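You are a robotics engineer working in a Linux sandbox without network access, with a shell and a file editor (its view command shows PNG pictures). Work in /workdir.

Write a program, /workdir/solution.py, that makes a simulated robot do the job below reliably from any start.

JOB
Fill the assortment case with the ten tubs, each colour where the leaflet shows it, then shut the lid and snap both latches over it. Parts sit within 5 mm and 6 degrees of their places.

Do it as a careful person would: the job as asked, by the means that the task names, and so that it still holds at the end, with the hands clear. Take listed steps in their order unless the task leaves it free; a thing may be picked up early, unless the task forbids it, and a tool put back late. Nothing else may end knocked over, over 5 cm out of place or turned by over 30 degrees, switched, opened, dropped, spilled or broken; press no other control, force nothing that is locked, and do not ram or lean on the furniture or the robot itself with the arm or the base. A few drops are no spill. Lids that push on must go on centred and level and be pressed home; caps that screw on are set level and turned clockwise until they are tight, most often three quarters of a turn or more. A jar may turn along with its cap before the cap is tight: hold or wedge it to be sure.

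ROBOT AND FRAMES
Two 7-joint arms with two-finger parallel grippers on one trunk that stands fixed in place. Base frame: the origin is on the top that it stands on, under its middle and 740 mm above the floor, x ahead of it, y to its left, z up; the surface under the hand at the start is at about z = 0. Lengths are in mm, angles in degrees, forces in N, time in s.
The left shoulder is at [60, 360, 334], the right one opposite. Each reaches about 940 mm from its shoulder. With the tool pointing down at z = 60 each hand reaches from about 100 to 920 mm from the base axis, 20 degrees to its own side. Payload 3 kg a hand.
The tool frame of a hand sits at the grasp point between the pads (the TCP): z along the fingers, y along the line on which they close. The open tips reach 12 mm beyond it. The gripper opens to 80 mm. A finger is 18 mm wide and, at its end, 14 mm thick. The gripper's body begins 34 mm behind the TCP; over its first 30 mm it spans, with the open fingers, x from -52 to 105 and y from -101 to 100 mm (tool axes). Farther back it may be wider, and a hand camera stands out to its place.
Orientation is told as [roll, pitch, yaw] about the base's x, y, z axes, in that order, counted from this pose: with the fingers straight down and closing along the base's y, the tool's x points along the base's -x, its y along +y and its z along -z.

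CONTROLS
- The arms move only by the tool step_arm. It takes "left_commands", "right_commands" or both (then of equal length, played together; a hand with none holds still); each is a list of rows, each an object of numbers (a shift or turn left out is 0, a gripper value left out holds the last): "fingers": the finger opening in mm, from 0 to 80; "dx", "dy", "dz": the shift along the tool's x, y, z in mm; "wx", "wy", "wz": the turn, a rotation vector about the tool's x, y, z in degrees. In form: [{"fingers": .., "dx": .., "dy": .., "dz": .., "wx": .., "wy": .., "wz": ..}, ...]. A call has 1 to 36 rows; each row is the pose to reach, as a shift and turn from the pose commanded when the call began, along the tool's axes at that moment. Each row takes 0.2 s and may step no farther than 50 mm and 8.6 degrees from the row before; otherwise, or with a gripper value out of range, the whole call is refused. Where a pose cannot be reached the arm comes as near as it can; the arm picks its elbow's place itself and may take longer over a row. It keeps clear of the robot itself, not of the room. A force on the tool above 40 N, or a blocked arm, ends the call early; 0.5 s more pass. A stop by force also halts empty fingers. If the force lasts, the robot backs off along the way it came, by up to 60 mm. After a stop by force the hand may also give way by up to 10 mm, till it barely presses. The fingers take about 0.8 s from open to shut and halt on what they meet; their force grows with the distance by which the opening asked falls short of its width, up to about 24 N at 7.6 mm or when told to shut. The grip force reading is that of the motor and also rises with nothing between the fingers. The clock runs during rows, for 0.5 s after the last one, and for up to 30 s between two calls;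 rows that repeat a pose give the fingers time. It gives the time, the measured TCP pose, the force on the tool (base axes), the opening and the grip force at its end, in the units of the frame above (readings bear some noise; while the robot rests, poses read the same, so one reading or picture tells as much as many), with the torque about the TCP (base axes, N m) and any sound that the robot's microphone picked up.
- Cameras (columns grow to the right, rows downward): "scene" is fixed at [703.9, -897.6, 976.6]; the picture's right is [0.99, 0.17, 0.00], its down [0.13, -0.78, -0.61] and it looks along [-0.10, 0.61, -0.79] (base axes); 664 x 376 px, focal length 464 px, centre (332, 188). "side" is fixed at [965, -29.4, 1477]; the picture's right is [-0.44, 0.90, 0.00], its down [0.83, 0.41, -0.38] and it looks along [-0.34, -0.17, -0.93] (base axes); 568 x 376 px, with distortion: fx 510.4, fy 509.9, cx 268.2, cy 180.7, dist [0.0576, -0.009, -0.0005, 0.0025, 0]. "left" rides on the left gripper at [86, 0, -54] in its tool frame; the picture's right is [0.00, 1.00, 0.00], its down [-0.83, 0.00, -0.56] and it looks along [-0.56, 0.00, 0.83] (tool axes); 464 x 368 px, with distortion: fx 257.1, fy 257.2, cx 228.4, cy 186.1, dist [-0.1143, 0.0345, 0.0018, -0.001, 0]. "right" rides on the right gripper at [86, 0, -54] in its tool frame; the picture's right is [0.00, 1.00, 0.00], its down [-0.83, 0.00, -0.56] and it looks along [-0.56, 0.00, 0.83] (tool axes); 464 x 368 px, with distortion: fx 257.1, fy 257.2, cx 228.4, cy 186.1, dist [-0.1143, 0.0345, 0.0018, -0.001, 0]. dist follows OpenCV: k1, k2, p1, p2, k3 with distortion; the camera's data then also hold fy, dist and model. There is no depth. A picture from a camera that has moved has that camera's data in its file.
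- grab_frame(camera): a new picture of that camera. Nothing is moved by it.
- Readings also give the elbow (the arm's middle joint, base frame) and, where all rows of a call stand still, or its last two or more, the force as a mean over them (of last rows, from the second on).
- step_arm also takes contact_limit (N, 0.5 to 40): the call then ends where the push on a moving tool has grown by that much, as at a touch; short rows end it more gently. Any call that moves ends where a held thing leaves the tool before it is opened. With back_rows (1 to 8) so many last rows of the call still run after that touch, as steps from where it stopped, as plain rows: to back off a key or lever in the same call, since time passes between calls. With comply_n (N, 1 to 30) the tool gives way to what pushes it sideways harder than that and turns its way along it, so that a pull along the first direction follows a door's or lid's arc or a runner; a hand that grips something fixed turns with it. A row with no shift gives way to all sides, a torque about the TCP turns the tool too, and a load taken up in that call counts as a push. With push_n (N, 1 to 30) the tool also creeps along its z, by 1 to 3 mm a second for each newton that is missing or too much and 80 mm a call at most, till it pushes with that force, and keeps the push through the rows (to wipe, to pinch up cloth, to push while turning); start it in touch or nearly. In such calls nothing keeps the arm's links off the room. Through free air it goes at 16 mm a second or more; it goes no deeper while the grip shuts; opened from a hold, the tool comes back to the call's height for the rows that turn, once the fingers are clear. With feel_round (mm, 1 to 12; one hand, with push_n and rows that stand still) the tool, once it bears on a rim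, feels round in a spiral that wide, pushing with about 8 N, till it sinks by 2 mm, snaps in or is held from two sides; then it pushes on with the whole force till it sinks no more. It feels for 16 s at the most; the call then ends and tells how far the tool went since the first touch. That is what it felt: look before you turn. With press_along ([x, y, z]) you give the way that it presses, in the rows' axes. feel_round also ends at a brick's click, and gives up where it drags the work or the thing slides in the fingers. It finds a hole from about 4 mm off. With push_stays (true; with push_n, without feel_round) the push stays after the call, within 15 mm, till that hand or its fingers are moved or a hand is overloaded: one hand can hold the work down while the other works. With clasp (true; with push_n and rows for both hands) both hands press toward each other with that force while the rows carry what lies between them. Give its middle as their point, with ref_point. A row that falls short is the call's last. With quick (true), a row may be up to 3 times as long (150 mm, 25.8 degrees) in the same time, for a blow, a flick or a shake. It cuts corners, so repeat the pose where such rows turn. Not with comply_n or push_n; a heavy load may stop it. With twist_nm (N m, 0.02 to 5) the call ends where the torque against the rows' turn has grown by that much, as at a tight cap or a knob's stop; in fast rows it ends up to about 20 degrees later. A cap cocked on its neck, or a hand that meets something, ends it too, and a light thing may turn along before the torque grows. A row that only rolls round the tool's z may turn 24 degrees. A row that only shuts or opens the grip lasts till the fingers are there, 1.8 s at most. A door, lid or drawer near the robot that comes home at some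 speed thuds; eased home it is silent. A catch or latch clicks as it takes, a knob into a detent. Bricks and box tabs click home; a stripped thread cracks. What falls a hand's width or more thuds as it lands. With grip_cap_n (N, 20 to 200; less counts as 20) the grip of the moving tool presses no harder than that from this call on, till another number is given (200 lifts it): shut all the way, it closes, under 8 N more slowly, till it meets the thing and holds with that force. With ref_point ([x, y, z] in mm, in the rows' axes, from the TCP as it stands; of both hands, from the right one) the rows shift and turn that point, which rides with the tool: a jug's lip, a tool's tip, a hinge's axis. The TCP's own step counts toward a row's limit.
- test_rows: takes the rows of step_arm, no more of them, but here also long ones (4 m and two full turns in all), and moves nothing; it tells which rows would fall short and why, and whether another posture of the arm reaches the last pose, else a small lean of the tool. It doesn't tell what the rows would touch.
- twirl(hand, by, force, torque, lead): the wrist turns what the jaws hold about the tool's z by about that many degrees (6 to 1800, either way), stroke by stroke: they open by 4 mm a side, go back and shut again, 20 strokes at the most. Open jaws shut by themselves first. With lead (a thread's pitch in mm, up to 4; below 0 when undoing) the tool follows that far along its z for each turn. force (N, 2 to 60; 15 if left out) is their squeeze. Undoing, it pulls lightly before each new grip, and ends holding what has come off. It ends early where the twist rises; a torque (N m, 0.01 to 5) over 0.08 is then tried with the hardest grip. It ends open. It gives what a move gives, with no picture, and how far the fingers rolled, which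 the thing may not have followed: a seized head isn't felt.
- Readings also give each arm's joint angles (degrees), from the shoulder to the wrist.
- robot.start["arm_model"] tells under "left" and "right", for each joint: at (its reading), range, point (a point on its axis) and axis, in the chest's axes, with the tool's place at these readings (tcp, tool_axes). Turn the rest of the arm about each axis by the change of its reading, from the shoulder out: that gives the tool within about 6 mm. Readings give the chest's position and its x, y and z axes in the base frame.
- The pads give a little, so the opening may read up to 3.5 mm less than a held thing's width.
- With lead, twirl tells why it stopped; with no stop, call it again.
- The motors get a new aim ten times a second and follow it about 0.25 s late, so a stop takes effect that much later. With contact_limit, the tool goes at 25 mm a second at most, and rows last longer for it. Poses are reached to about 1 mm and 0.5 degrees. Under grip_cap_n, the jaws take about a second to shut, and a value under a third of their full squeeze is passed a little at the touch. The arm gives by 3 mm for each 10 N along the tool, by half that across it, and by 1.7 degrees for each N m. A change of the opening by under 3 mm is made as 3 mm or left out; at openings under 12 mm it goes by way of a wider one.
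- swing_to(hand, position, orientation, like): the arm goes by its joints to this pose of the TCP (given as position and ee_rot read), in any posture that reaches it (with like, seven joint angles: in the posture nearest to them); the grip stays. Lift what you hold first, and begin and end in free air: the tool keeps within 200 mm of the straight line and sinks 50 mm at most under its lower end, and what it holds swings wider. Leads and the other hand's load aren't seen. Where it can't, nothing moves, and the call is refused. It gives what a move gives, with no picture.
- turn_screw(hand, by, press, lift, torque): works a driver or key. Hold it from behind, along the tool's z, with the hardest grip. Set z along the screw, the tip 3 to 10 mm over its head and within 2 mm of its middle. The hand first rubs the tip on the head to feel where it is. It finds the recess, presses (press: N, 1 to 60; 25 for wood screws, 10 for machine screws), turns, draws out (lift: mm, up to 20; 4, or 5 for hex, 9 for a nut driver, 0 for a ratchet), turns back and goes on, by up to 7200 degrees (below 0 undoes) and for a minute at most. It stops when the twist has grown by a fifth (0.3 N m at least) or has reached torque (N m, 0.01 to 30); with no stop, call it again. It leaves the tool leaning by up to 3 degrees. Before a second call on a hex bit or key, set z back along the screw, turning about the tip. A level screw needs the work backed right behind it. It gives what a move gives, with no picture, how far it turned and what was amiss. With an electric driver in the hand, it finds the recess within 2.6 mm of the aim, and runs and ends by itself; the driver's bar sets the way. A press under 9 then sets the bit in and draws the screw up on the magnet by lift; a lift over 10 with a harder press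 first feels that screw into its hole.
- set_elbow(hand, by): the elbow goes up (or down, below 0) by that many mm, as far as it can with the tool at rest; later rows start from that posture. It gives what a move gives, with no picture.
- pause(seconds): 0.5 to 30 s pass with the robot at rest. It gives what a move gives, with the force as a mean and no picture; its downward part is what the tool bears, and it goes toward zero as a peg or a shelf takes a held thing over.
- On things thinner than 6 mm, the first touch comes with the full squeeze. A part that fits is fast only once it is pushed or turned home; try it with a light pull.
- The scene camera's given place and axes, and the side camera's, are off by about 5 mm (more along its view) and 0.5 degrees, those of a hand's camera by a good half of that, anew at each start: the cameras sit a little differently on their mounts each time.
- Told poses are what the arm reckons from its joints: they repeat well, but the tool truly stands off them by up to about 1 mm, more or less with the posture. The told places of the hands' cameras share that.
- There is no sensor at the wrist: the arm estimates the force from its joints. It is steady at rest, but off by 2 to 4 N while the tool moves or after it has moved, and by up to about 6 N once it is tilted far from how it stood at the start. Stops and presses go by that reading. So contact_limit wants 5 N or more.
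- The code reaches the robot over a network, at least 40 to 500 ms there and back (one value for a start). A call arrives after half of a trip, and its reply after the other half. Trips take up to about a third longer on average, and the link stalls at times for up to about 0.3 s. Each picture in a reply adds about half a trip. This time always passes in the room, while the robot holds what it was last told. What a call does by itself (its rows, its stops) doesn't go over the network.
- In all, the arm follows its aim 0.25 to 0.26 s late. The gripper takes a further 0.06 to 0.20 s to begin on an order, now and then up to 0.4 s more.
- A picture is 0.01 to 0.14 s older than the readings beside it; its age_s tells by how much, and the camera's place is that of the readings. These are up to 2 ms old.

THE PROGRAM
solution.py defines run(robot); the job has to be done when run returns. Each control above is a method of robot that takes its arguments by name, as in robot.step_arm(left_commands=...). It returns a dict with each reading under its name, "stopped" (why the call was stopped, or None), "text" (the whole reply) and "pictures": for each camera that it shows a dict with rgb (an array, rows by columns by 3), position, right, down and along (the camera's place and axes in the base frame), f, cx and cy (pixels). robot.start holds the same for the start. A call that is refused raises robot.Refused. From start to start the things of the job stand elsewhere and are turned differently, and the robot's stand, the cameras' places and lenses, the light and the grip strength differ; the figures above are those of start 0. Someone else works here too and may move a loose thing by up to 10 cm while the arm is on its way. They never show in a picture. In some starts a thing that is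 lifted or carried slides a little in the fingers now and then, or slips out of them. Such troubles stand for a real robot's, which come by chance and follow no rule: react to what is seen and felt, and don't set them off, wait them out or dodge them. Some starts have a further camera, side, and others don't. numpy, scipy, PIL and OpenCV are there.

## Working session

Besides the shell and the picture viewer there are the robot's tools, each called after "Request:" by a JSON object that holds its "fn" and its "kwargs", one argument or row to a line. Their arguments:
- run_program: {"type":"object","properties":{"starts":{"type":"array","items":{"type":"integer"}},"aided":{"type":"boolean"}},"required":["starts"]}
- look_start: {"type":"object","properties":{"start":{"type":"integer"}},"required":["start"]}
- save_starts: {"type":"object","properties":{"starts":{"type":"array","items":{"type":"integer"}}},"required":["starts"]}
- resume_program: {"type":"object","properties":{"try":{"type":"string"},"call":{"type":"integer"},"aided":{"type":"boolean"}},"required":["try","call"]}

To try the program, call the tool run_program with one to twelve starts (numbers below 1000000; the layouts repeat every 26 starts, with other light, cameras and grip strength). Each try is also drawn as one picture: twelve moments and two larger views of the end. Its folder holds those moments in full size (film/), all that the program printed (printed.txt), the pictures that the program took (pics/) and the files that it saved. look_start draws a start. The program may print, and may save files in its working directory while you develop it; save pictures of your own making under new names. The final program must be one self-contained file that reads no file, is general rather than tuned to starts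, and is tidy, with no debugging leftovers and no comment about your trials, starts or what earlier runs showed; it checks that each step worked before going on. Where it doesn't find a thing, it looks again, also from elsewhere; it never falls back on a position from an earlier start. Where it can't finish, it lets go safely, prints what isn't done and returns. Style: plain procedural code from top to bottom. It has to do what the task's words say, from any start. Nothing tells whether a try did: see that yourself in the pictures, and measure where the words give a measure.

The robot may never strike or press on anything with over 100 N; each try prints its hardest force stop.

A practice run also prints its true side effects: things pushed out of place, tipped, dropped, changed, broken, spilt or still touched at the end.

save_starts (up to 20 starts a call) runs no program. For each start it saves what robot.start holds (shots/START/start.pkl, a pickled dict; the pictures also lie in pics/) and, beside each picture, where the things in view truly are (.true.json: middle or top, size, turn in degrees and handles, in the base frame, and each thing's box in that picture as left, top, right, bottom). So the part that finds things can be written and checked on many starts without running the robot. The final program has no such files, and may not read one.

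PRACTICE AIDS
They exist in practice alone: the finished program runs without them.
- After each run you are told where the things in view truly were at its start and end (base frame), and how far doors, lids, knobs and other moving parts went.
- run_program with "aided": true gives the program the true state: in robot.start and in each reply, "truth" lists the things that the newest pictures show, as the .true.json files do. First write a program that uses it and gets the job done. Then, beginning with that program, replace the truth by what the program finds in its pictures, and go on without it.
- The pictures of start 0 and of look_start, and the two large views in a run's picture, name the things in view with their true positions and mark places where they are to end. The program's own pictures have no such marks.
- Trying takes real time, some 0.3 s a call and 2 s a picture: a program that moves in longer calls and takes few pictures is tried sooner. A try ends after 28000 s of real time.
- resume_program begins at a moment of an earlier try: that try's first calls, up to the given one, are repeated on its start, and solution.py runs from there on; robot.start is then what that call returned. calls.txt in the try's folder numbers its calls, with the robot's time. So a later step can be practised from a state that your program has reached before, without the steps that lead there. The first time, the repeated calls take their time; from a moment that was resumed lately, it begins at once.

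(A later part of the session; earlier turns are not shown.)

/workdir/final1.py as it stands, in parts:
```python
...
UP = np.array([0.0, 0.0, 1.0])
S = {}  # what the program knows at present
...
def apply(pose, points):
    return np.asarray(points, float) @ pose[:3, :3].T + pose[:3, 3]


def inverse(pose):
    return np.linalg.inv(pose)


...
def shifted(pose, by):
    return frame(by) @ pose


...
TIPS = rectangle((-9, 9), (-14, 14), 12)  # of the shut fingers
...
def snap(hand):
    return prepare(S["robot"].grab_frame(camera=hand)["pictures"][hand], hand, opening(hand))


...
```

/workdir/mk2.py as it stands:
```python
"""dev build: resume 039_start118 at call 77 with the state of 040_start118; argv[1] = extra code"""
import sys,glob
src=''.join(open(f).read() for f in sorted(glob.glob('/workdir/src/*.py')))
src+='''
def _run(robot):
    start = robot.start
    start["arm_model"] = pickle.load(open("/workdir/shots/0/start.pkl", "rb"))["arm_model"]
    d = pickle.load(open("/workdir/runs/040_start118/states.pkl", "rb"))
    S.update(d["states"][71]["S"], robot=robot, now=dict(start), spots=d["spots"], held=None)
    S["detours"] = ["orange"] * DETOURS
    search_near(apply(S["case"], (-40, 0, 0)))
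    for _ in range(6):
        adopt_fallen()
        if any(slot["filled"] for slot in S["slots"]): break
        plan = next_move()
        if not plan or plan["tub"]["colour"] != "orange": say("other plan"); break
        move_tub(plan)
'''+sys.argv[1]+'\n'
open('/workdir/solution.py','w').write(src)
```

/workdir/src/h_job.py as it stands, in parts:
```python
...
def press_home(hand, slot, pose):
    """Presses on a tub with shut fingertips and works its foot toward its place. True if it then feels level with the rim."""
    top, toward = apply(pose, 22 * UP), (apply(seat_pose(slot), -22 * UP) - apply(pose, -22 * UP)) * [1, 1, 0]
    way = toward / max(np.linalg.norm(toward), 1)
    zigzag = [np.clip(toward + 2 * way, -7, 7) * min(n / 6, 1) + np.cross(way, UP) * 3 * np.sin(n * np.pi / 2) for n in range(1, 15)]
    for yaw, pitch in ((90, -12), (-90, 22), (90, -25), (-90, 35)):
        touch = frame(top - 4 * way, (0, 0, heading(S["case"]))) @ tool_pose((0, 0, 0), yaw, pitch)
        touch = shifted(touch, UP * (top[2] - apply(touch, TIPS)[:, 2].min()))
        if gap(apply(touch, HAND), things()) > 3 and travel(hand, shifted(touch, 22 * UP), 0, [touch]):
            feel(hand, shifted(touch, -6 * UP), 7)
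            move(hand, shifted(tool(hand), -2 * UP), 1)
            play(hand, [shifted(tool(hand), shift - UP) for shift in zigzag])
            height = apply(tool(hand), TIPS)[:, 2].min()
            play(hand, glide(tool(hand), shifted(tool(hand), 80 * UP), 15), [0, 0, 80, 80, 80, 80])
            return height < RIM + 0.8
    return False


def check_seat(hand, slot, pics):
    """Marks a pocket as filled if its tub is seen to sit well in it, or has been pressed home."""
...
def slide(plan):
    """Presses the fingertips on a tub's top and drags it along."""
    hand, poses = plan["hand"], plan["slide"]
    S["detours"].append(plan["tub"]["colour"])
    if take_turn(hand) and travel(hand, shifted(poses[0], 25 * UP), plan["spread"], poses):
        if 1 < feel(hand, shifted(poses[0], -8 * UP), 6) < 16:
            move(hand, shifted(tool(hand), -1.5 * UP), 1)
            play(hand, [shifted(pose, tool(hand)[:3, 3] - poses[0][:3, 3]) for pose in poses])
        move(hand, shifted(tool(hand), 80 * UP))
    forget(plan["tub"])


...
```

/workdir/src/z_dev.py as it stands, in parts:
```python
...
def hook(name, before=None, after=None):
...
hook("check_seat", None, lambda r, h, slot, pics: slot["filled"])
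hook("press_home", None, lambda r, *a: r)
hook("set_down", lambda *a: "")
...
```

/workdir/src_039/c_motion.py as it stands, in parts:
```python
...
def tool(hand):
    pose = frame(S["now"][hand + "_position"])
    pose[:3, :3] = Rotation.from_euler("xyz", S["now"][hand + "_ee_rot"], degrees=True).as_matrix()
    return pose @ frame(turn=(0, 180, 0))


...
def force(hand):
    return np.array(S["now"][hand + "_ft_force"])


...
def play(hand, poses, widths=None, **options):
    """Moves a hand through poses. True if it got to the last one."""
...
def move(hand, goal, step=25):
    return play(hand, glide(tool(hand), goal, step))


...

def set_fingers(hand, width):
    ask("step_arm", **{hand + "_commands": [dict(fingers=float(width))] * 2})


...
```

Request:
{"fn": "resume_program", "kwargs": {
  "try": "039_start118",
  "call": 77,
  "aided": true
}}

```text
start 118: the program ran to its end; ended at 185 s after 57 calls; force stops 2, the hardest at 78 N; side effects: none; picture: runs/041_start118/film.png
truly, at the start (base frame, mm): assortment case middle [433.0, -234.0, 26.0], turned 86.0 degrees; red tub middle [554.0, -353.0, 22.0], turned -71.0 degrees; yellow tub middle [502.0, -513.0, 34.0], turned 93.0 degrees; yellow tub middle [488.0, 171.0, 30.0], turned -173.0 degrees; green tub middle [485.0, -457.0, 34.0], turned -96.0 degrees; white tub middle [383.0, 86.0, 34.0], turned 49.0 degrees; orange tub middle [422.0, -545.0, 34.0], turned 90.0 degrees; blue tub middle [523.0, -643.0, 22.0], turned -156.0 degrees; green tub middle [518.0, -22.0, 34.0], turned 90.0 degrees; blue tub middle [423.0, -72.0, 27.0], turned -91.0 degrees; red tub middle [478.0, 49.0, 34.0], turned -126.0 degrees; right case latch middle [513.0, -164.0, 35.0],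 turned to 65.0 degrees (shut 0.0, open 65.0); case lid middle [349.0, -228.0, 113.0], turned to 108.0 degrees (shut 0.0, open 108.0); right tub board middle [470.0, 50.0, 6.0], turned 90.0 degrees; left case latch middle [503.0, -313.0, 35.0], turned to 65.0 degrees (shut 0.0, open 65.0); left tub board middle [470.0, -500.0, 6.0], turned 90.0 degrees
truly, at the end (base frame, mm): assortment case middle [433.0, -234.0, 26.0], turned 86.0 degrees; red tub middle [554.0, -353.0, 22.0], turned -71.0 degrees; yellow tub middle [502.0, -513.0, 34.0], turned 93.0 degrees; yellow tub middle [488.0, 171.0, 30.0], turned -173.0 degrees; green tub middle [485.0, -457.0, 34.0], turned -96.0 degrees; white tub middle [383.0, 86.0, 34.0], turned 49.0 degrees; orange tub middle [398.0, -313.0, 28.0], turned 86.0 degrees; blue tub middle [523.0, -643.0, 22.0], turned -156.0 degrees; green tub middle [518.0, -22.0, 34.0], turned 90.0 degrees; blue tub middle [423.0, -72.0, 27.0], turned -91.0 degrees; red tub middle [478.0, 49.0, 34.0], turned -126.0 degrees; case lid middle [349.0, -228.0, 113.0], turned to 108.0 degrees (shut 0.0, open 108.0); left case latch middle [503.0, -313.0, 35.0], turned to 65.0 degrees (shut 0.0, open 65.0); right case latch middle [513.0, -164.0, 35.0], turned to 65.0 degrees (shut 0.0, open 65.0); blue cloth middle [464.0, 482.0, 20.0], its own corners [[459.0, 362.0, 1.0], [421.0, 474.0, 3.0], [542.0, 540.0, 1.0], [520.0, 415.0, 1.0]], 29% lying open; left tub board middle [470.0, -500.0, 6.0], turned 90.0 degrees
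truly, parts that move: right case latch turns from 0 (shut) to 65 (open) degrees: 65 at the start, 65 to 65 on the way, 65 at the end; case lid turns from 0 (shut) to 108 (open) degrees: 108 at the start, 108 to 108 on the way, 108 at the end; left case latch turns from 0 (shut) to 65 (open) degrees: 65 at the start, 65 to 65 on the way, 65 at the end
```

```bash
cd /workdir; cat runs/041_start118/log.txt; cat runs/041_start118/calls.txt | tail -62 | cut -c1-200
```

```text
   0   108s search_near [ 427.5 -273.9    0. ]
   9   116s search_near = missing [] orange [ 411.5 -276.2   32. ] tilt0 err[-0.5 -0.2 -0. ] tilt0
   9   116s move_tub orange [ 411.5 -276.2   32. ] tilt0 err[-0.5 -0.2 -0. ] tilt0 slide right to [-82.   31.1  68.7] (array([25., -0.,  0.]), np.float64(89.99999999999997))
  12   120s   STOP stopped in row 9 (right hand): force changed by as much as 
  12   122s  feel = left 8.3 F[1.1 0.1 2.1]
  15   131s  search_near [ 411.5 -276.2   32. ]
  25   145s  search_near = missing [] orange [ 398.9 -305.6   30.6] tilt3 err[-1.1 -0.6 -0.4] tilt4
  28   147s  locate_case = True q0.86 case [ 430.3 -234.2] 86.1 err[-0.4  0. ] 0.1
  37   161s  seat_error = 8.1 orange q0.89 top[ 7.6 -1.5  2.5] true[ 9.4 -2.6  3. ] z31 tilt4
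  40   163s    STOP stopped in row 8 (right hand): force changed by as much as 
  40   165s   feel = left 7.5 F[0.7 1.  0.2]
  42   167s   STOP stopped in row 2 (right hand): force passed its limit at 40
  43   170s  press_home = False
  47   172s  locate_case = True q0.85 case [ 430.2 -234.1] 86.2 err[-0.3  0.1] 0.2
  47   172s  seat_error = 8.8 orange q0.79 top[ 8.4 -1.7  1.5] true[10.2 -2.5  2. ] z30 tilt3
  50   174s    STOP stopped in row 7 (right hand): force changed by as much as 
  50   176s   feel = left 8.8 F[0.7 0.  5.5]
  52   178s   STOP stopped in row 11 (right hand): force passed its limit at 7
  53   183s  press_home = True
  57   185s  locate_case = True q0.77 case [ 430.3 -234. ] 86.2 err[-0.2 -0. ] 0.2
  57   185s  seat_error = 1.0 orange q0.80 top[ 0.9 -0.5  0. ] true[ 1. -1. -0.] z28 tilt0
  57   185s check_seat = True
73 102.7 s step_arm
74 104.0 s step_arm
75 104.1 s test_rows
76 107.4 s step_arm
77 107.5 s grab_frame
78 107.7 s test_rows
79 109.0 s step_arm
80 109.1 s grab_frame
81 109.3 s test_rows
82 112.6 s step_arm
83 112.7 s grab_frame
84 112.9 s test_rows
85 116.2 s step_arm
86 116.3 s grab_frame
87 118.2 s test_rows
88 120.1 s step_arm
89 122.5 s step_arm
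90 123.8 s step_arm
91 129.0 s step_arm
92 130.7 s step_arm
93 130.9 s test_rows
94 132.1 s step_arm
95 137.8 s step_arm
96 137.9 s grab_frame
97 138.2 s test_rows
98 141.4 s step_arm
99 141.6 s grab_frame
100 141.8 s test_rows
101 145.0 s step_arm
102 145.2 s grab_frame
103 145.5 s test_rows
104 147.0 s step_arm
105 147.1 s grab_frame
106 147.3 s test_rows
107 153.0 s step_arm
108 153.1 s grab_frame
109 153.3 s test_rows
110 156.8 s step_arm
111 156.9 s grab_frame
112 157.2 s test_rows
113 160.6 s step_arm
114 160.7 s grab_frame
115 161.0 s test_rows
116 163.0 s step_arm
117 165.2 s step_arm
118 166.6 s step_arm
119 167.6 s step_arm
120 169.6 s step_arm
121 169.8 s grab_frame
122 170.0 s test_rows
123 171.6 s step_arm
124 171.8 s grab_frame
125 172.0 s test_rows
126 174.3 s step_arm
127 176.3 s step_arm
128 177.8 s step_arm
129 180.5 s step_arm
130 182.7 s step_arm
131 182.8 s grab_frame
132 183.0 s test_rows
133 184.9 s step_arm
134 185.0 s grab_frame
```

View /workdir/runs/041_start118/film.png

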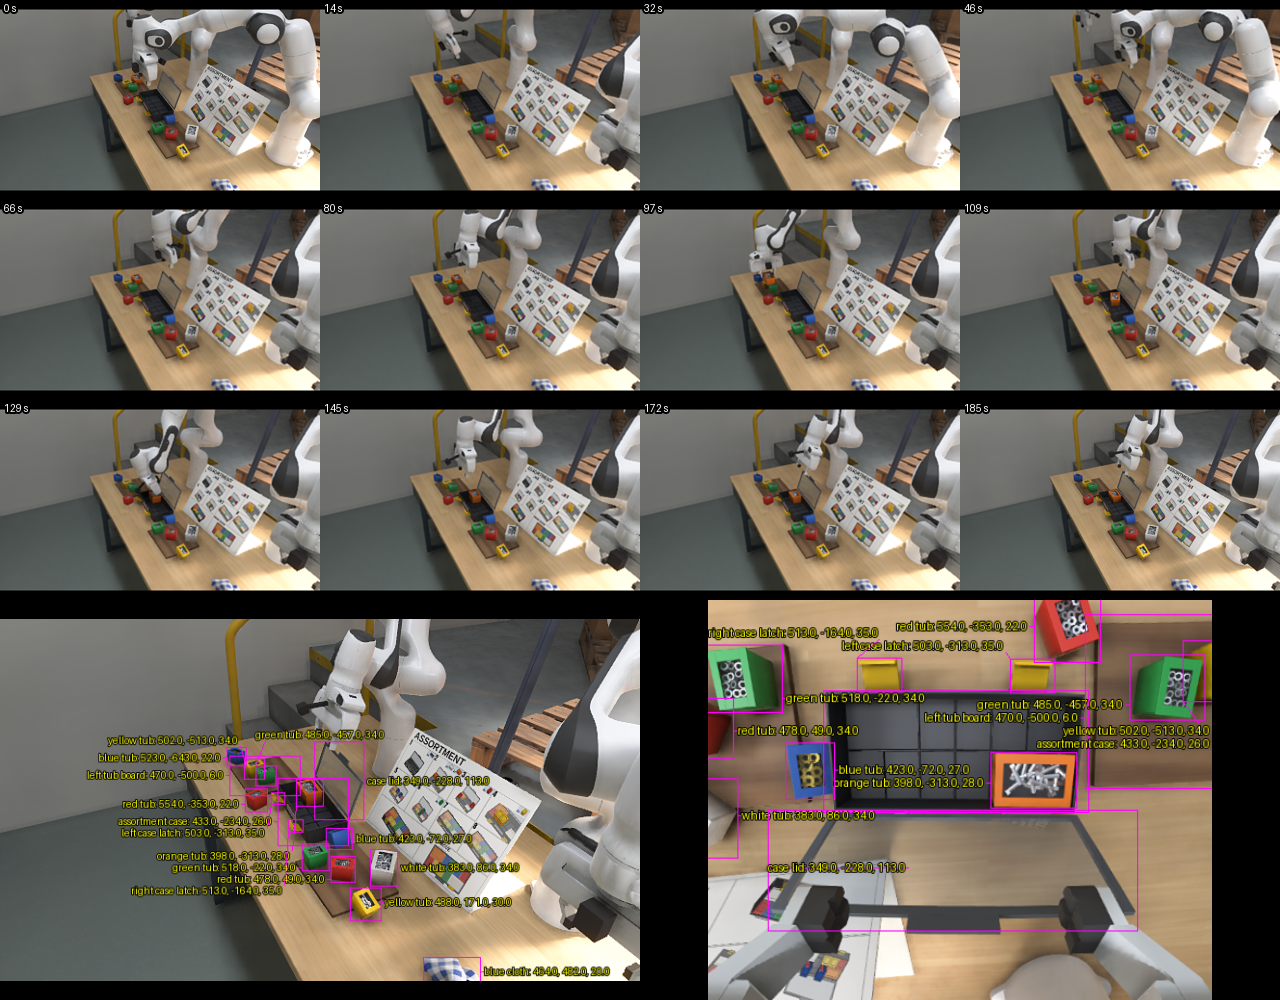

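```bash
cd /workdir; cat src/b_shapes.py; ls runs/041_start118 runs/041_start118/film; grep -l "press_home" runs/*/log.txt | wc -l; grep -h -B3 "press_home" runs/0[23]*/log.txt | grep -E "passed its limit|press_home" | sed 's/^ *[0-9]* *[0-9]*s *//' | sort | uniq -c
```

```text
# ---------------------------------------------------------------- the shapes of things

def outline(corners, edges):
    """What the pictures are matched with: corners, edges (two corners and the faces on either side) and faces."""
    normals = face_normals(corners[:8])
    return dict(corners=corners, edges=np.array(edges), normals=normals, levels=(corners[FACES[:, 0]] * normals).sum(1))


def tub_shape(half):
    """A tub's frame lies in its middle, with y along its 55 mm side. It has a lip and a window on top."""
    body = np.vstack([rectangle((2.6 - half, half - 2.6), (-24.3, 24.3), -22), rectangle((-half, half), (-27.5, 27.5), 22)])
    window = rectangle((8 - half, half - 8), (-17.5, 17.5), 22)
    under_lip = rectangle((1 - half, half - 1), (-26.5, 26.5), 20)
    window_edges = [(8 + (i + 1) % 4, 8 + i, 1, NO_FACE) for i in range(4)]
    top_edges = [(4 + i, 4 + (i + 1) % 4, 1, NO_FACE) for i in range(4)]
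    body_edges = [(a, b + 8 * (b == a + 4), left, right) for a, b, left, right in EDGES]
    corners = np.vstack([body, window, under_lip])
    return dict(outline(corners, body_edges + window_edges), solid=body, top=outline(corners, top_edges + window_edges))


COLOURS = ("orange", "white", "red", "yellow", "blue", "green")
BIG = ("orange", "white")
TUB = {colour: tub_shape(40.5 if colour in BIG else 20) for colour in COLOURS}
RESTS = [frame(turn=turn) for turn in ((0, 0, 0), (0, 87, 0), (86, 0, 0), (180, 0, 0))]

# The case's frame lies on the table under its middle, with y toward the hinge.
FLOOR, RIM, LID_TOP = 6.0, 50.5, 55.5
HINGE, LID_OPEN, LID_REACH = np.array([0, 61.5, 53]), 108, 133
LATCH_X, LATCH_Y, LATCH_Z, LATCH_OPEN, LATCH_REACH = (-75, 75), -62.5, 27, 65, 31
CASE = outline(block((-126, 126), (-59.3, 59.3), (0, RIM)), EDGES)
CASE_FRONT = outline(CASE["corners"], EDGES[(CASE["corners"][EDGES[:, :2], 1] < 0).any(1)])
SHUT_CASE = outline(np.vstack([CASE["corners"][:4], rectangle((-126.3, 126.3), (-60.6, 59.3), LID_TOP)]), EDGES)
WALLS = [block(xs, ys, (0, RIM)) for xs, ys in (((-126, 126), (-59.3, -56.3)), ((-126, 126), (56.3, 59.3)),
                                                ((-126, -123), (-59.3, 59.3)), ((123, 126), (-59.3, 59.3)))]

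# The leaflet's frame lies in the middle of its lower edge; the sheet leans back from there.
SHEET = frame((0, 0, 5), (62, 0, 0))
LEAFLET = outline(apply(SHEET, block((-210, 210), (0, 297), (-2, 0))), EDGES[(EDGES[:, :2] % 4 < 2).any(1)])
PLAN_MIDDLE, PLAN_CELL, POCKET = np.array([100.5, 47]), np.array([20.2, 28]), np.array([41, 56])

TABLE_TOP = block((-500, 1500), (-1500, 1500), (-50, 12))
HAND = [block((-20, 20), (-101, 101), (-70, -34)), block((-24, 24), (-101, 101), (-120, -70)),
        block((-53, -29), (-17, 17), (-82, -41)), block((68, 105), (-21, 21), (-82, -46)),
        block((20, 70), (-6, 6), (-96, -64)), block((-43, 43), (-43, 43), (-290, -98)),
        block((-25, 25), (-97, 97), (-158, -110))]
TIPS = rectangle((-9, 9), (-14, 14), 12)  # of the shut fingers
ELBOW = [block((-52, 52), (-98, 98), (-120, 52))]
FOREARM = [block((-55, 55), (-55, 55), (-384, 48)), block((-48, 48), (55, 125), (-200, 42))]
CAMERA_AT, CAMERA_ALONG = np.array([86, 0, -54]), np.array([-0.563, 0, 0.8265])


def lid_solids(angle):
    hinge = frame(HINGE, (-angle, 0, 0))
    return apply(hinge, [block((-127, 127), (-122, 0), (-3, 3)), block((-31, 31), (-LID_REACH - 1, -120), (-3, 3))])


def latch_solid(x, angle):
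    return apply(frame((x, LATCH_Y, LATCH_Z), (angle, 0, 0)), block((-18, 18), (-1.5, 10.5), (0, LATCH_REACH + 0.5)))


def finger_solids(opening):
    y = opening / 2
    finger = [block((-9, 9), (y, y + 14), (-5, 12)),
              np.vstack([rectangle((-14, 14), (y, y + 30), -34), rectangle((-9, 9), (y, y + 14), -5)])]
    return [*finger, *(np.array(finger) * [-1, -1, 1])]


def tub_solid(tub):
    return apply(tub["pose"], TUB[tub["colour"]]["solid"])


def held_solid(pose):
    """The held tub with the tool at this pose."""
    return apply(pose @ inverse(S["held"]["grip"]), TUB[S["held"]["colour"]]["solid"])


def case_solids():
    parts = [*WALLS, *lid_solids(S["lid"]), *(latch_solid(x, angle) for x, angle in S["latches"].items())]
    return list(apply(S["case"], parts))


def seat_pose(slot):
    return S["case"] @ frame((*slot["place"], FLOOR + 22))


def things(leave_out=None):
    """All that is known to stand on the table, and the room well beyond its right end, which the arms keep out of."""
    solids = [tub_solid(tub) for tub in S["tubs"] if tub is not leave_out]
    if S["table_end"] is not None:
        solids.append(block((-500, 1500), (-1800, S["table_end"] - 115), (0, 900)))
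    if S["case"] is not None:
        solids += case_solids()
        solids += [apply(seat_pose(slot), TUB[slot["colour"]]["solid"]) for slot in S["slots"] if slot["filled"]]
    if S["leaflet"] is not None:
        solids.append(apply(S["leaflet"], LEAFLET["corners"]))
    return solids
runs/041_start118:
calls.txt
film
film.png
log.txt
pics
printed.txt
solution.py
states.pkl

runs/041_start118/film:
00_0s.png
01_14s.png
02_32s.png
03_46s.png
04_66s.png
05_80s.png
06_97s.png
07_109s.png
08_129s.png
09_145s.png
10_172s.png
11_185s.png
31
      1 STOP stopped in row 7 (right hand): force passed its limit at 40
      1 STOP stopped in row 9 (right hand): force passed its limit at 40
      5 press_home = False
     53 press_home = True
```

```bash
cd /workdir; cat mk.py; for f in ex2.py ex3.py ex4.py; do echo "--- $f"; cat $f; done; cat lg.py; cat src/g_look.py
```

```text
"""mk.py TRY STATE_CALL 'code' : dev build that resumes with the state saved at STATE_CALL and runs code"""
import sys,glob
src=''.join(open(f).read() for f in sorted(glob.glob('/workdir/src/*.py')))
body=open(sys.argv[1]).read()
src+=f'''
def _run(robot):
    import glob, os
    start = robot.start
    start["arm_model"] = pickle.load(open("/workdir/shots/0/start.pkl", "rb"))["arm_model"]
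    for name, call, state_call in RESUME:
        line = open(f"/workdir/runs/{{name}}/calls.txt").read().splitlines()[call - 1]
        if abs(float(line.split()[1]) - start["clock"]) < 1.2:
            d = pickle.load(open(f"/workdir/runs/{{name}}/states.pkl", "rb"))
            S.update(d["states"][min(n for n in d["states"] if n >= state_call)]["S"], robot=robot, now=dict(start), spots=d["spots"])
            S.setdefault("table_end", None)
            return experiment()
    print("no state", start["clock"])
{body}
'''
open('/workdir/solution.py','w').write(src)
--- ex2.py
RESUME=[("017_start44",603,600),("017_start40",427,424)]
def experiment():
    S["held"]=None
    hand=min(HANDS,key=lambda h:tool(h)[2,3])
    poses,widths=min((lid_arc(f,r) for f in (0,180) for r in (-10,5,20)),key=lambda a:sum(apart(a[0][0],tool(hand))))
    print(hand,apart(poses[0],tool(hand)))
    for a,b in ((0,30),(30,56)):
        S["heard"]=""; play(hand,poses[a:b],widths[a:b]); S["robot"].grab_frame(camera="scene")
        t=[t for t in D["truth"] if t["name"]=="case lid"][0]
        print(b,t["now"],opening(hand),force(hand),S["heard"])
        if b in (24,29): snap(hand)
--- ex3.py
RESUME=[("035_start76",359,362),("035_start82",390,393),("035_start79",375,378)]
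def experiment():
    global play
    _play=play
    def play(*a,**k):
        r=_play(*a,**k)
        if sys._getframe(1).f_code.co_name=="pinch_latch":
            S["robot"].grab_frame(camera="scene"); t=true_of("assortment case",(0,0,0))
            say("CASE",opening(a[0]),S["now"][a[0]+"_finger_force"],force(a[0])@S["case"][:3,:3],t and (t["centre"],t["yaw"]))
        return r
    for x in LATCH_X: snap_latch(x)
--- ex4.py
RESUME=[("039_start118",77,0)]
import sys,re
def routine(l):
    t=l[12:].strip()
    if t.startswith(('refit = ','find_again = q')):
        q=float(re.search(r'q(\S+)',t).group(1)); return q>=0.55
    if t.startswith('seat_error'): return float(t.split()[2])<2.9 and ('tilt0' in t or 'tilt' not in t)
    if t.startswith('check_hold = True'): return True
    if t.startswith('feel = left'): return float(t.split()[3])<2
    if t.startswith('locate_case = True'): return True
    return t.startswith(('pinch ','take = True','put_in = True','check_seat = True','search = missing []'))
a,b=(int(sys.argv[2]),int(sys.argv[3])) if len(sys.argv)>3 else (0,99999)
full=len(sys.argv)>4
for l in open(f'/workdir/runs/{sys.argv[1]}/log.txt'):
    try: n=int(l[:4])
    except ValueError: print(l.rstrip()[:150]); continue
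    if a<=n<=b and (full or not routine(l)): print(re.sub(r'\s+',' ',l.rstrip().replace('stopped in ','').replace(': force changed by as much as was','')) [:165])


# ---------------------------------------------------------------- looking about

SWEEPS = ((530, 0), (620, 25), (430, -25))


def view_pose(place, distance, yaw, pitch):
    """The tool's pose in which the hand's camera looks at a place from that far."""
    pose = tool_pose(place, yaw, pitch)
    return shifted(pose, -pose[:3, :3] @ (CAMERA_AT + CAMERA_ALONG * distance))


def views_round(hand, place, distance, pitch=10):
    return [view_pose(place, distance, yaw if hand == "right" else -yaw, pitch) for yaw in (0, 90, 180, -60, 45)]


def look_from(hand, poses, most=9):
    """Pictures from the first so many of these poses that the hand can get to."""
    pics = []
    for pose in poses if take_turn(hand) else ():
        if len(pics) < most and reach_cost(hand, pose) < np.inf and gap(hand_solids(pose, 80), things()) > 20:
            if travel(hand, pose, None if S["held"] else 80):
                pics.append(snap(hand))
            elif S["held"] and not holding(hand):
                break
    return pics


def without_load(pics):
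    return [masked(pic, [held_solid(pic["tool"])]) for pic in pics] if S["held"] else pics


def sweep(x, yaw):
    """Pictures of the whole table."""
    return [pic for hand, ys in zip(HANDS, ((-620, -450, -280, -110), (210, 40, -130)))
            for pic in look_from(hand, [tool_pose((x, y, 350), yaw, 20) for y in ys])]


def read_leaflet():
    for hand, x, y, yaw in (("left", 480, 60, -170), ("left", 520, 170, -160), ("left", 470, -50, -185), ("right", 520, -60, 165)):
        pics = look_from(hand, [tool_pose((x, y, 350), yaw, -5)])
        found = pics and find_leaflet(pics)
        if found:
            S["leaflet"], S["slots"] = found
            return True
    return False


def calibrate(hand, pics):
    """Works out how a hand's camera sits on its mount from the case and the upright tubs, seen from several sides."""
    pics = [pic for pic in pics if pic["hand"] == hand]
    lidless = [masked(pic, apply(S["case"], lid_solids(S["lid"]))) for pic in pics]
    tubs = [(TUB[tub["colour"]], tub["colour"], tub["pose"], LOOSE, lidless) for tub in S["tubs"] if tub["pose"][2, 2] > 0.8]
    shape, colour, pose, spread, clear = case_thing(S["case"], pics)
    pose = refine([(shape, colour, pose, np.add(spread, (0, 0, 0.8, 0, 0, 0)), clear), *tubs], (7, 4, 3, 2, 2), hand)[0][0]
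    S["case"] = shifted(pose, -pose[2, 3] * UP)


def survey():
    """Finds the case, the leaflet's plan, the tubs and free places. True if the case and the plan were found."""
    pics = []
    for x, yaw in SWEEPS:
        if S["case"] is None:
            pics += sweep(x, yaw)
            S["case"] = find_case(pics, TABLE)
    if S["case"] is None or not read_leaflet():
        return False
    S["table_end"] = find_table_end(pics)
    find_missing(pics, TABLE)
    for hand in reversed(HANDS):
        pics += look_from(hand, views_round(hand, apply(S["case"], 30 * UP), 350), 3)
        calibrate(hand, pics)
    S["tubs"] = []
    find_missing(pics, TABLE)
    S["spots"] = find_spots(pics)
    return True


def search_near(place):
    """Looks for missing tubs round a place."""
    place, hand = np.array([*place[:2], 25]), nearer_hand(place)
    pics = look_from(hand, views_round(hand, place, 310, 5), 3)
    if pics:
        find_missing(pics, area_round(frame(place), 170), close=True)


def search():
    """Looks for missing tubs behind, before and in the case, then all over the table."""
    for place in ((-70, 110, 0), (70, 110, 0), (0, -60, 0)):
        if missing_colours():
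            search_near(apply(S["case"], place))
    for x, yaw in SWEEPS:
        if missing_colours():
            find_missing(sweep(x, yaw), TABLE)


def locate_case(hand):
    """Looks down on the case and brings its pose up to date, also if it was moved. Gives the picture in a list, else []."""
    for _ in range(3):
        yaw = lean_and_yaw(tool(hand))[1]
        yaws = sorted(heading(S["case"]) + np.array([90, -90]), key=lambda other: abs(wrap(other - yaw)))
        above = [view_pose(apply(S["case"], (0, -20, 330)), 0, other, 20) for other in yaws]
        pics = look_from(hand, above + views_round(hand, apply(S["case"], 30 * UP), 350), 1)
        if not pics:
            break
        shape, colour, pose, spread, clear = case_thing(S["case"], without_load(pics))
        pose, doubt = refine([(shape, colour, pose, spread, clear)], (6, 3, 2, 2))[0]
        if quality(shape, pose, clear, colour, 0.3) > 0.42 and doubt[:2].max() < 0.8:
            S["case"], S["case_seen_by"] = pose, hand
            return pics
        pics = without_load(pics + look_from(hand, views_round(hand, apply(S["case"], 30 * UP), 420), 2))
        pose = find_case(pics, area_round(S["case"], 160))
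        if pose is not None:
            S["case"] = refine([case_thing(pose, pics)], (6, 3, 2))[0][0]
    return []


def case_has_moved(pic):
    """Whether a picture from close by shows that the case isn't where it was."""
    return sharpness(CASE_FRONT, S["case"][None], case_thing(S["case"], without_load([pic]))[4][0])[0] < 12


def seat_error(slot, pics):
    """How far a tub's top seems out of its place in a pocket, in mm or degrees (inf if it isn't seen), and its pose."""
    colour, top, seat = slot["colour"], TUB[slot["colour"]]["top"], seat_pose(slot)
    pose = refine([(top, colour, seat, (3, 3, 2, 1.5, 1.5, 2), pics)], (7, 4, 2, 2))[0][0]
    distance, angle = apart(seat @ frame(22 * UP), pose @ frame(22 * UP))
    return max(distance, 0.8 * angle) if quality(top, pose, pics, colour) > 0.5 else np.inf, pose
```

```bash
cd /workdir; python3 - <<'E'
import re
p='src/c_motion.py'; s=open(p).read()
s=s.replace('''def set_fingers(hand, width):''','''def wipe(hand, poses, push=9):
    """Goes through poses while the fingertips bear down evenly on what they touch."""
    play(hand, poses, push_n=push, press_along=(-UP @ tool(hand)[:3, :3]).tolist())


def set_fingers(hand, width):''')
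open(p,'w').write(s)
p='src/h_job.py'; s=open(p).read()
s=s.replace('''            move(hand, shifted(tool(hand), -2 * UP), 1)
            play(hand, [shifted(tool(hand), shift - UP) for shift in zigzag])
''','''            wipe(hand, [shifted(tool(hand), shift) for shift in [0 * UP] * 4 + zigzag])
''')
s=s.replace('''            move(hand, shifted(tool(hand), -1.5 * UP), 1)
            play(hand, [shifted(pose, tool(hand)[:3, 3] - poses[0][:3, 3]) for pose in poses])
''','''            wipe(hand, [shifted(pose, tool(hand)[:3, 3] - poses[0][:3, 3]) for pose in poses[:1] * 3 + poses])
''')
open(p,'w').write(s)
p='src/z_dev.py'; s=open(p).read()
s=s.replace('''hook("press_home",''','''hook("wipe", lambda h, poses, *a: f"from {apply(inverse(S['case']), tool(h)[:3, 3])} to {apply(inverse(S['case']), poses[-1][:3, 3])} rows {len(poses)}", lambda r, h, *a: f"at {apply(inverse(S['case']), tool(h)[:3, 3])} F{force(h) @ S['case'][:3, :3]} tips{apply(tool(h), TIPS)[:, 2].min():.1f} {S['now']['text'][:160]}")
hook("press_home",''')
open(p,'w').write(s)
E
python3 mk2.py "DETOURS=0"; grep -n "press_home\|seat_error" runs/030_start68/log.txt | head; sed -n 130,140p runs/030_start68/calls.txt
```

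```text
19:  94   147s   seat_error = 0.4 orange q0.94 top[ 0.1 -0.1  0.2] true[-0.1 -0.8 -0. ] z28 tilt0
30: 117   181s   seat_error = 3.0 white q0.95 top[-1.4  1.8  1.8] true[-0.9  3.2  2. ] z30 tilt5
33: 123   191s   press_home = False
35: 127   194s   seat_error = 3.6 white q0.94 top[-0.   0.3  1.9] true[0.7 1.3 2. ] z30 tilt5
38: 133   203s   press_home = False
40: 137   205s   seat_error = 3.3 white q0.94 top[-0.5  0.1  2. ] true[0.3 1.2 2. ] z30 tilt5
45: 150   226s  seat_error = 1.6 white q0.87 top[ 0.6  0.  -0.7] true[0.6 1.2 2. ] z30 tilt5
57: 176   266s   seat_error = 3.8 red q0.78 top[0.7 2.  2.3] true[ 0.4  0.6 -0. ] z28 tilt0
60: 182   280s   press_home = True
62: 186   282s   seat_error = 2.2 red q0.81 top[-0.8  0.5  0.7] true[-0.6 -0.7 -0. ] z28 tilt0
130 198.1 s step_arm
131 199.3 s step_arm
132 200.5 s step_arm
133 202.6 s step_arm
134 202.7 s grab_frame
135 202.9 s test_rows
136 204.8 s step_arm
137 204.9 s grab_frame
138 205.1 s test_rows
139 208.8 s step_arm
140 208.9 s grab_frame
```

Request:
{"fn": "resume_program", "kwargs": {
  "try": "039_start118",
  "call": 77,
  "aided": true
}}

```text
start 118: the program ran to its end; ended at 160 s after 36 calls; force stops 1, the hardest at 40 N; side effects: none; picture: runs/042_start118/film.png
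truly, at the start (base frame, mm): assortment case middle [433.0, -234.0, 26.0], turned 86.0 degrees; red tub middle [554.0, -353.0, 22.0], turned -71.0 degrees; yellow tub middle [502.0, -513.0, 34.0], turned 93.0 degrees; yellow tub middle [488.0, 171.0, 30.0], turned -173.0 degrees; green tub middle [485.0, -457.0, 34.0], turned -96.0 degrees; white tub middle [383.0, 86.0, 34.0], turned 49.0 degrees; orange tub middle [422.0, -545.0, 34.0], turned 90.0 degrees; blue tub middle [523.0, -643.0, 22.0], turned -156.0 degrees; green tub middle [518.0, -22.0, 34.0], turned 90.0 degrees; blue tub middle [423.0, -72.0, 27.0], turned -91.0 degrees; red tub middle [478.0, 49.0, 34.0], turned -126.0 degrees; right case latch middle [513.0, -164.0, 35.0], turned to 65.0 degrees (shut 0.0, open 65.0); case lid middle [349.0, -228.0, 113.0], turned to 108.0 degrees (shut 0.0, open 108.0); right tub board middle [470.0, 50.0, 6.0], turned 90.0 degrees; left case latch middle [503.0, -313.0, 35.0], turned to 65.0 degrees (shut 0.0, open 65.0); left tub board middle [470.0, -500.0, 6.0], turned 90.0 degrees
truly, at the end (base frame, mm): assortment case middle [433.0, -234.0, 26.0], turned 86.0 degrees; red tub middle [554.0, -353.0, 22.0], turned -71.0 degrees; yellow tub middle [502.0, -513.0, 34.0], turned 93.0 degrees; yellow tub middle [488.0, 171.0, 30.0], turned -173.0 degrees; green tub middle [485.0, -457.0, 34.0], turned -96.0 degrees; white tub middle [383.0, 86.0, 34.0], turned 49.0 degrees; orange tub middle [398.0, -313.0, 28.0], turned 86.0 degrees; blue tub middle [523.0, -643.0, 22.0], turned -156.0 degrees; green tub middle [518.0, -22.0, 34.0], turned 90.0 degrees; blue tub middle [423.0, -72.0, 27.0], turned -91.0 degrees; red tub middle [478.0, 49.0, 34.0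], turned -126.0 degrees; case lid middle [349.0, -228.0, 113.0], turned to 108.0 degrees (shut 0.0, open 108.0); left case latch middle [503.0, -313.0, 35.0], turned to 65.0 degrees (shut 0.0, open 65.0); right case latch middle [513.0, -164.0, 35.0], turned to 65.0 degrees (shut 0.0, open 65.0); left tub board middle [470.0, -500.0, 6.0], turned 90.0 degrees; blue cloth middle [464.0, 482.0, 20.0], its own corners [[459.0, 362.0, 1.0], [421.0, 474.0, 3.0], [542.0, 540.0, 1.0], [520.0, 415.0, 1.0]], 29% lying open
truly, parts that move: right case latch turns from 0 (shut) to 65 (open) degrees: 65 at the start, 65 to 65 on the way, 65 at the end; case lid turns from 0 (shut) to 108 (open) degrees: 108 at the start, 108 to 108 on the way, 108 at the end; left case latch turns from 0 (shut) to 65 (open) degrees: 65 at the start, 65 to 65 on the way, 65 at the end
```

```bash
cd /workdir; cat runs/042_start118/log.txt; sed -n 86,95p runs/042_start118/calls.txt
```

```text
   0   108s search_near [ 427.5 -273.9    0. ]
   9   116s search_near = missing [] orange [ 411.5 -276.    31.9] tilt0 err[-0.5 -0.  -0.1] tilt0
   9   116s move_tub orange [ 411.5 -276.    31.9] tilt0 err[-0.5 -0.  -0.1] tilt0 slide right to [-82.   31.1  68.6] (array([25., -0.,  0.]), np.float64(89.99999999999997))
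  12   120s   STOP stopped in row 9 (right hand): force passed its limit at 40
  12   122s  feel = left 8.5 F[1.4 0.8 1.7]
  12   122s  wipe from [-42.2  18.7  69.1] to [-82.1  31.1  69.1] rows 25
  13   128s  wipe = at [-82.2  30.7  64.7] F[-1.3 -0.3  3.6] tips50.0 clock: 127.9
left_position: [430.2, 629.4, 350.5]
left_ee_rot: [-0.2, 0.2, 0.1]
left_ft_force: [-1.0, 0.6, -1.1]
left_torque: [0.1, -0.24, 0.07]
left_width: 80.
  14   130s  search_near [ 411.5 -276.    31.9]
  24   144s  search_near = missing [] orange [ 397.3 -313.4   27.8] tilt0 err[-0.7 -0.4 -0.2] tilt0
  27   146s  locate_case = True q0.80 case [ 429.8 -234.2] 86.2 err[-0.4  0.5] 0.2
  36   160s  seat_error = 1.4 orange q0.98 top[ 1. -1.  0.] true[ 1.3 -1.5 -0. ] z28 tilt0
  36   160s check_seat = True
86 116.3 s grab_frame
87 118.0 s test_rows
88 119.8 s step_arm
89 122.1 s step_arm
90 127.9 s step_arm
91 129.6 s step_arm
92 129.9 s test_rows
93 131.1 s step_arm
94 136.8 s step_arm
95 136.9 s grab_frame
```

```bash
cd /workdir; cat > ex5.py <<'E'
RESUME=[("030_start68",137,137)]
def experiment():
    slot=[s for s in S["slots"] if s["colour"]=="white"][0]
    slot["filled"]=False; slot["checks"]=0; S["held"]=None
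    check_seat(S["hand"],slot,[snap(S["hand"])])
E
python3 mk.py ex5.py; sed -i "s/ {S\['now'\]\['text'\]\[:160\]}//" src/z_dev.py; python3 mk.py ex5.py
```

```text
(no output)
```

Request:
{"fn": "resume_program", "kwargs": {
  "try": "030_start68",
  "call": 137,
  "aided": true
}}

```text
start 68: the program ran to its end; ended at 206 s after 3 calls; force stops 0; side effects: none; picture: runs/043_start68/film.png
truly, at the start (base frame, mm): assortment case middle [459.0, -211.0, 26.0], turned 168.0 degrees; red tub middle [558.0, -370.0, 22.0], turned -99.0 degrees; yellow tub middle [459.0, -645.0, 22.0], turned -110.0 degrees; yellow tub middle [518.0, 122.0, 34.0], turned 90.0 degrees; green tub middle [518.0, -428.0, 34.0], turned 90.0 degrees; white tub middle [393.0, 119.0, 34.0], turned 44.0 degrees; orange tub middle [439.0, -465.0, 34.0], turned -84.0 degrees; blue tub middle [526.0, -545.0, 34.0], turned 148.0 degrees; green tub middle [522.0, -44.0, 34.0], turned -110.0 degrees; blue tub middle [412.0, -3.0, 34.0], turned 90.0 degrees; red tub middle [518.0, 50.0, 34.0], turned 90.0 degrees; left case latch middle [549.0, -153.0, 35.0], turned to 65.0 degrees (shut 0.0, open 65.0); case lid middle [441.0, -293.0, 113.0], turned to 108.0 degrees (shut 0.0, open 108.0); left tub board middle [470.0, -500.0, 6.0], turned 90.0 degrees; right case latch middle [402.0, -121.0, 35.0], turned to 65.0 degrees (shut 0.0, open 65.0); right tub board middle [470.0, 50.0, 6.0], turned 90.0 degrees
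truly, at the end (base frame, mm): assortment case middle [459.0, -211.0, 26.0], turned 168.0 degrees; red tub middle [558.0, -370.0, 22.0], turned -99.0 degrees; yellow tub middle [459.0, -645.0, 22.0], turned -110.0 degrees; yellow tub middle [518.0, 122.0, 34.0], turned 90.0 degrees; green tub middle [518.0, -428.0, 34.0], turned 90.0 degrees; white tub middle [384.0, -170.0, 30.0], turned -14.0 degrees; orange tub middle [533.0, -258.0, 28.0], turned -12.0 degrees; blue tub middle [526.0, -545.0, 34.0], turned 148.0 degrees; green tub middle [522.0, -44.0, 34.0], turned -110.0 degrees; blue tub middle [412.0, -3.0, 34.0], turned 90.0 degrees; red tub middle [518.0, 50.0, 34.0], turned 90.0 degrees; case lid middle [441.0, -293.0, 113.0], turned to 108.0 degrees (shut 0.0, open 108.0); right case latch middle [402.0, -121.0, 35.0], turned to 65.0 degrees (shut 0.0, open 65.0); left case latch middle [549.0, -153.0, 35.0], turned to 65.0 degrees (shut 0.0, open 65.0); left tub board middle [470.0, -500.0, 6.0], turned 90.0 degrees; blue cloth middle [464.0, 482.0, 20.0], its own corners [[459.0, 362.0, 1.0], [421.0, 474.0, 3.0], [542.0, 540.0, 1.0], [520.0, 415.0, 1.0]], 29% lying open
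truly, parts that move: left case latch turns from 0 (shut) to 65 (open) degrees: 65 at the start, 65 to 65 on the way, 65 at the end; case lid turns from 0 (shut) to 108 (open) degrees: 108 at the start, 108 to 108 on the way, 108 at the end; right case latch turns from 0 (shut) to 65 (open) degrees: 65 at the start, 65 to 65 on the way, 65 at the end
```

```bash
cd /workdir; cat runs/043_start68/log.txt; cat runs/043_start68/printed.txt; ls runs/043_start68/pics
```

```text
   3   205s  locate_case = True q0.90 case [ 459.1 -214. ] 167.6 err[-0.7  0.3] -0.4
   3   205s  seat_error = 2.2 white q0.87 top[ 0.6 -0.  -0.6] true[0.8 1.2 2. ] z30 tilt5
   3   205s check_seat = True
162_right.json
162_right.png
163_right.json
163_right.png
165_right.json
165_right.png
```

```bash
cd /workdir; cat > ex5.py <<'E'
RESUME=[("030_start68",137,137)]
def experiment():
    slot=[s for s in S["slots"] if s["colour"]=="white"][0]
    slot["filled"]=False; slot["checks"]=0; S["held"]=None
    check_seat(S["hand"],slot,[])
E
python3 mk.py ex5.py
```

```text
(no output)
```

Request:
{"fn": "resume_program", "kwargs": {
  "try": "030_start68",
  "call": 137,
  "aided": true
}}

```text
start 68: the program ran to its end; ended at 232 s after 20 calls; force stops 0; side effects: none; picture: runs/044_start68/film.png
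truly, at the start (base frame, mm): assortment case middle [459.0, -211.0, 26.0], turned 168.0 degrees; red tub middle [558.0, -370.0, 22.0], turned -99.0 degrees; yellow tub middle [459.0, -645.0, 22.0], turned -110.0 degrees; yellow tub middle [518.0, 122.0, 34.0], turned 90.0 degrees; green tub middle [518.0, -428.0, 34.0], turned 90.0 degrees; white tub middle [393.0, 119.0, 34.0], turned 44.0 degrees; orange tub middle [439.0, -465.0, 34.0], turned -84.0 degrees; blue tub middle [526.0, -545.0, 34.0], turned 148.0 degrees; green tub middle [522.0, -44.0, 34.0], turned -110.0 degrees; blue tub middle [412.0, -3.0, 34.0], turned 90.0 degrees; red tub middle [518.0, 50.0, 34.0], turned 90.0 degrees; left case latch middle [549.0, -153.0, 35.0], turned to 65.0 degrees (shut 0.0, open 65.0); case lid middle [441.0, -293.0, 113.0], turned to 108.0 degrees (shut 0.0, open 108.0); left tub board middle [470.0, -500.0, 6.0], turned 90.0 degrees; right case latch middle [402.0, -121.0, 35.0], turned to 65.0 degrees (shut 0.0, open 65.0); right tub board middle [470.0, 50.0, 6.0], turned 90.0 degrees
truly, at the end (base frame, mm): assortment case middle [459.0, -211.0, 26.0], turned 167.0 degrees; red tub middle [558.0, -370.0, 22.0], turned -99.0 degrees; yellow tub middle [459.0, -645.0, 22.0], turned -110.0 degrees; yellow tub middle [518.0, 122.0, 34.0], turned 90.0 degrees; green tub middle [518.0, -428.0, 34.0], turned 90.0 degrees; white tub middle [386.0, -168.0, 28.0], turned -12.0 degrees; orange tub middle [533.0, -258.0, 28.0], turned -12.0 degrees; blue tub middle [526.0, -545.0, 34.0], turned 148.0 degrees; green tub middle [522.0, -44.0, 34.0], turned -110.0 degrees; blue tub middle [412.0, -3.0, 34.0], turned 90.0 degrees; red tub middle [518.0, 50.0, 34.0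], turned 90.0 degrees; case lid middle [441.0, -293.0, 113.0], turned to 108.0 degrees (shut 0.0, open 108.0); left case latch middle [549.0, -153.0, 35.0], turned to 65.0 degrees (shut 0.0, open 65.0); right case latch middle [402.0, -121.0, 35.0], turned to 65.0 degrees (shut 0.0, open 65.0); left tub board middle [470.0, -500.0, 6.0], turned 90.0 degrees; blue cloth middle [464.0, 482.0, 20.0], its own corners [[459.0, 362.0, 1.0], [421.0, 474.0, 3.0], [542.0, 540.0, 1.0], [520.0, 415.0, 1.0]], 29% lying open
truly, parts that move: left case latch turns from 0 (shut) to 65 (open) degrees: 65 at the start, 65 to 65 on the way, 65 at the end; case lid turns from 0 (shut) to 108 (open) degrees: 108 at the start, 108 to 108 on the way, 108 at the end; right case latch turns from 0 (shut) to 65 (open) degrees: 65 at the start, 65 to 65 on the way, 65 at the end
```

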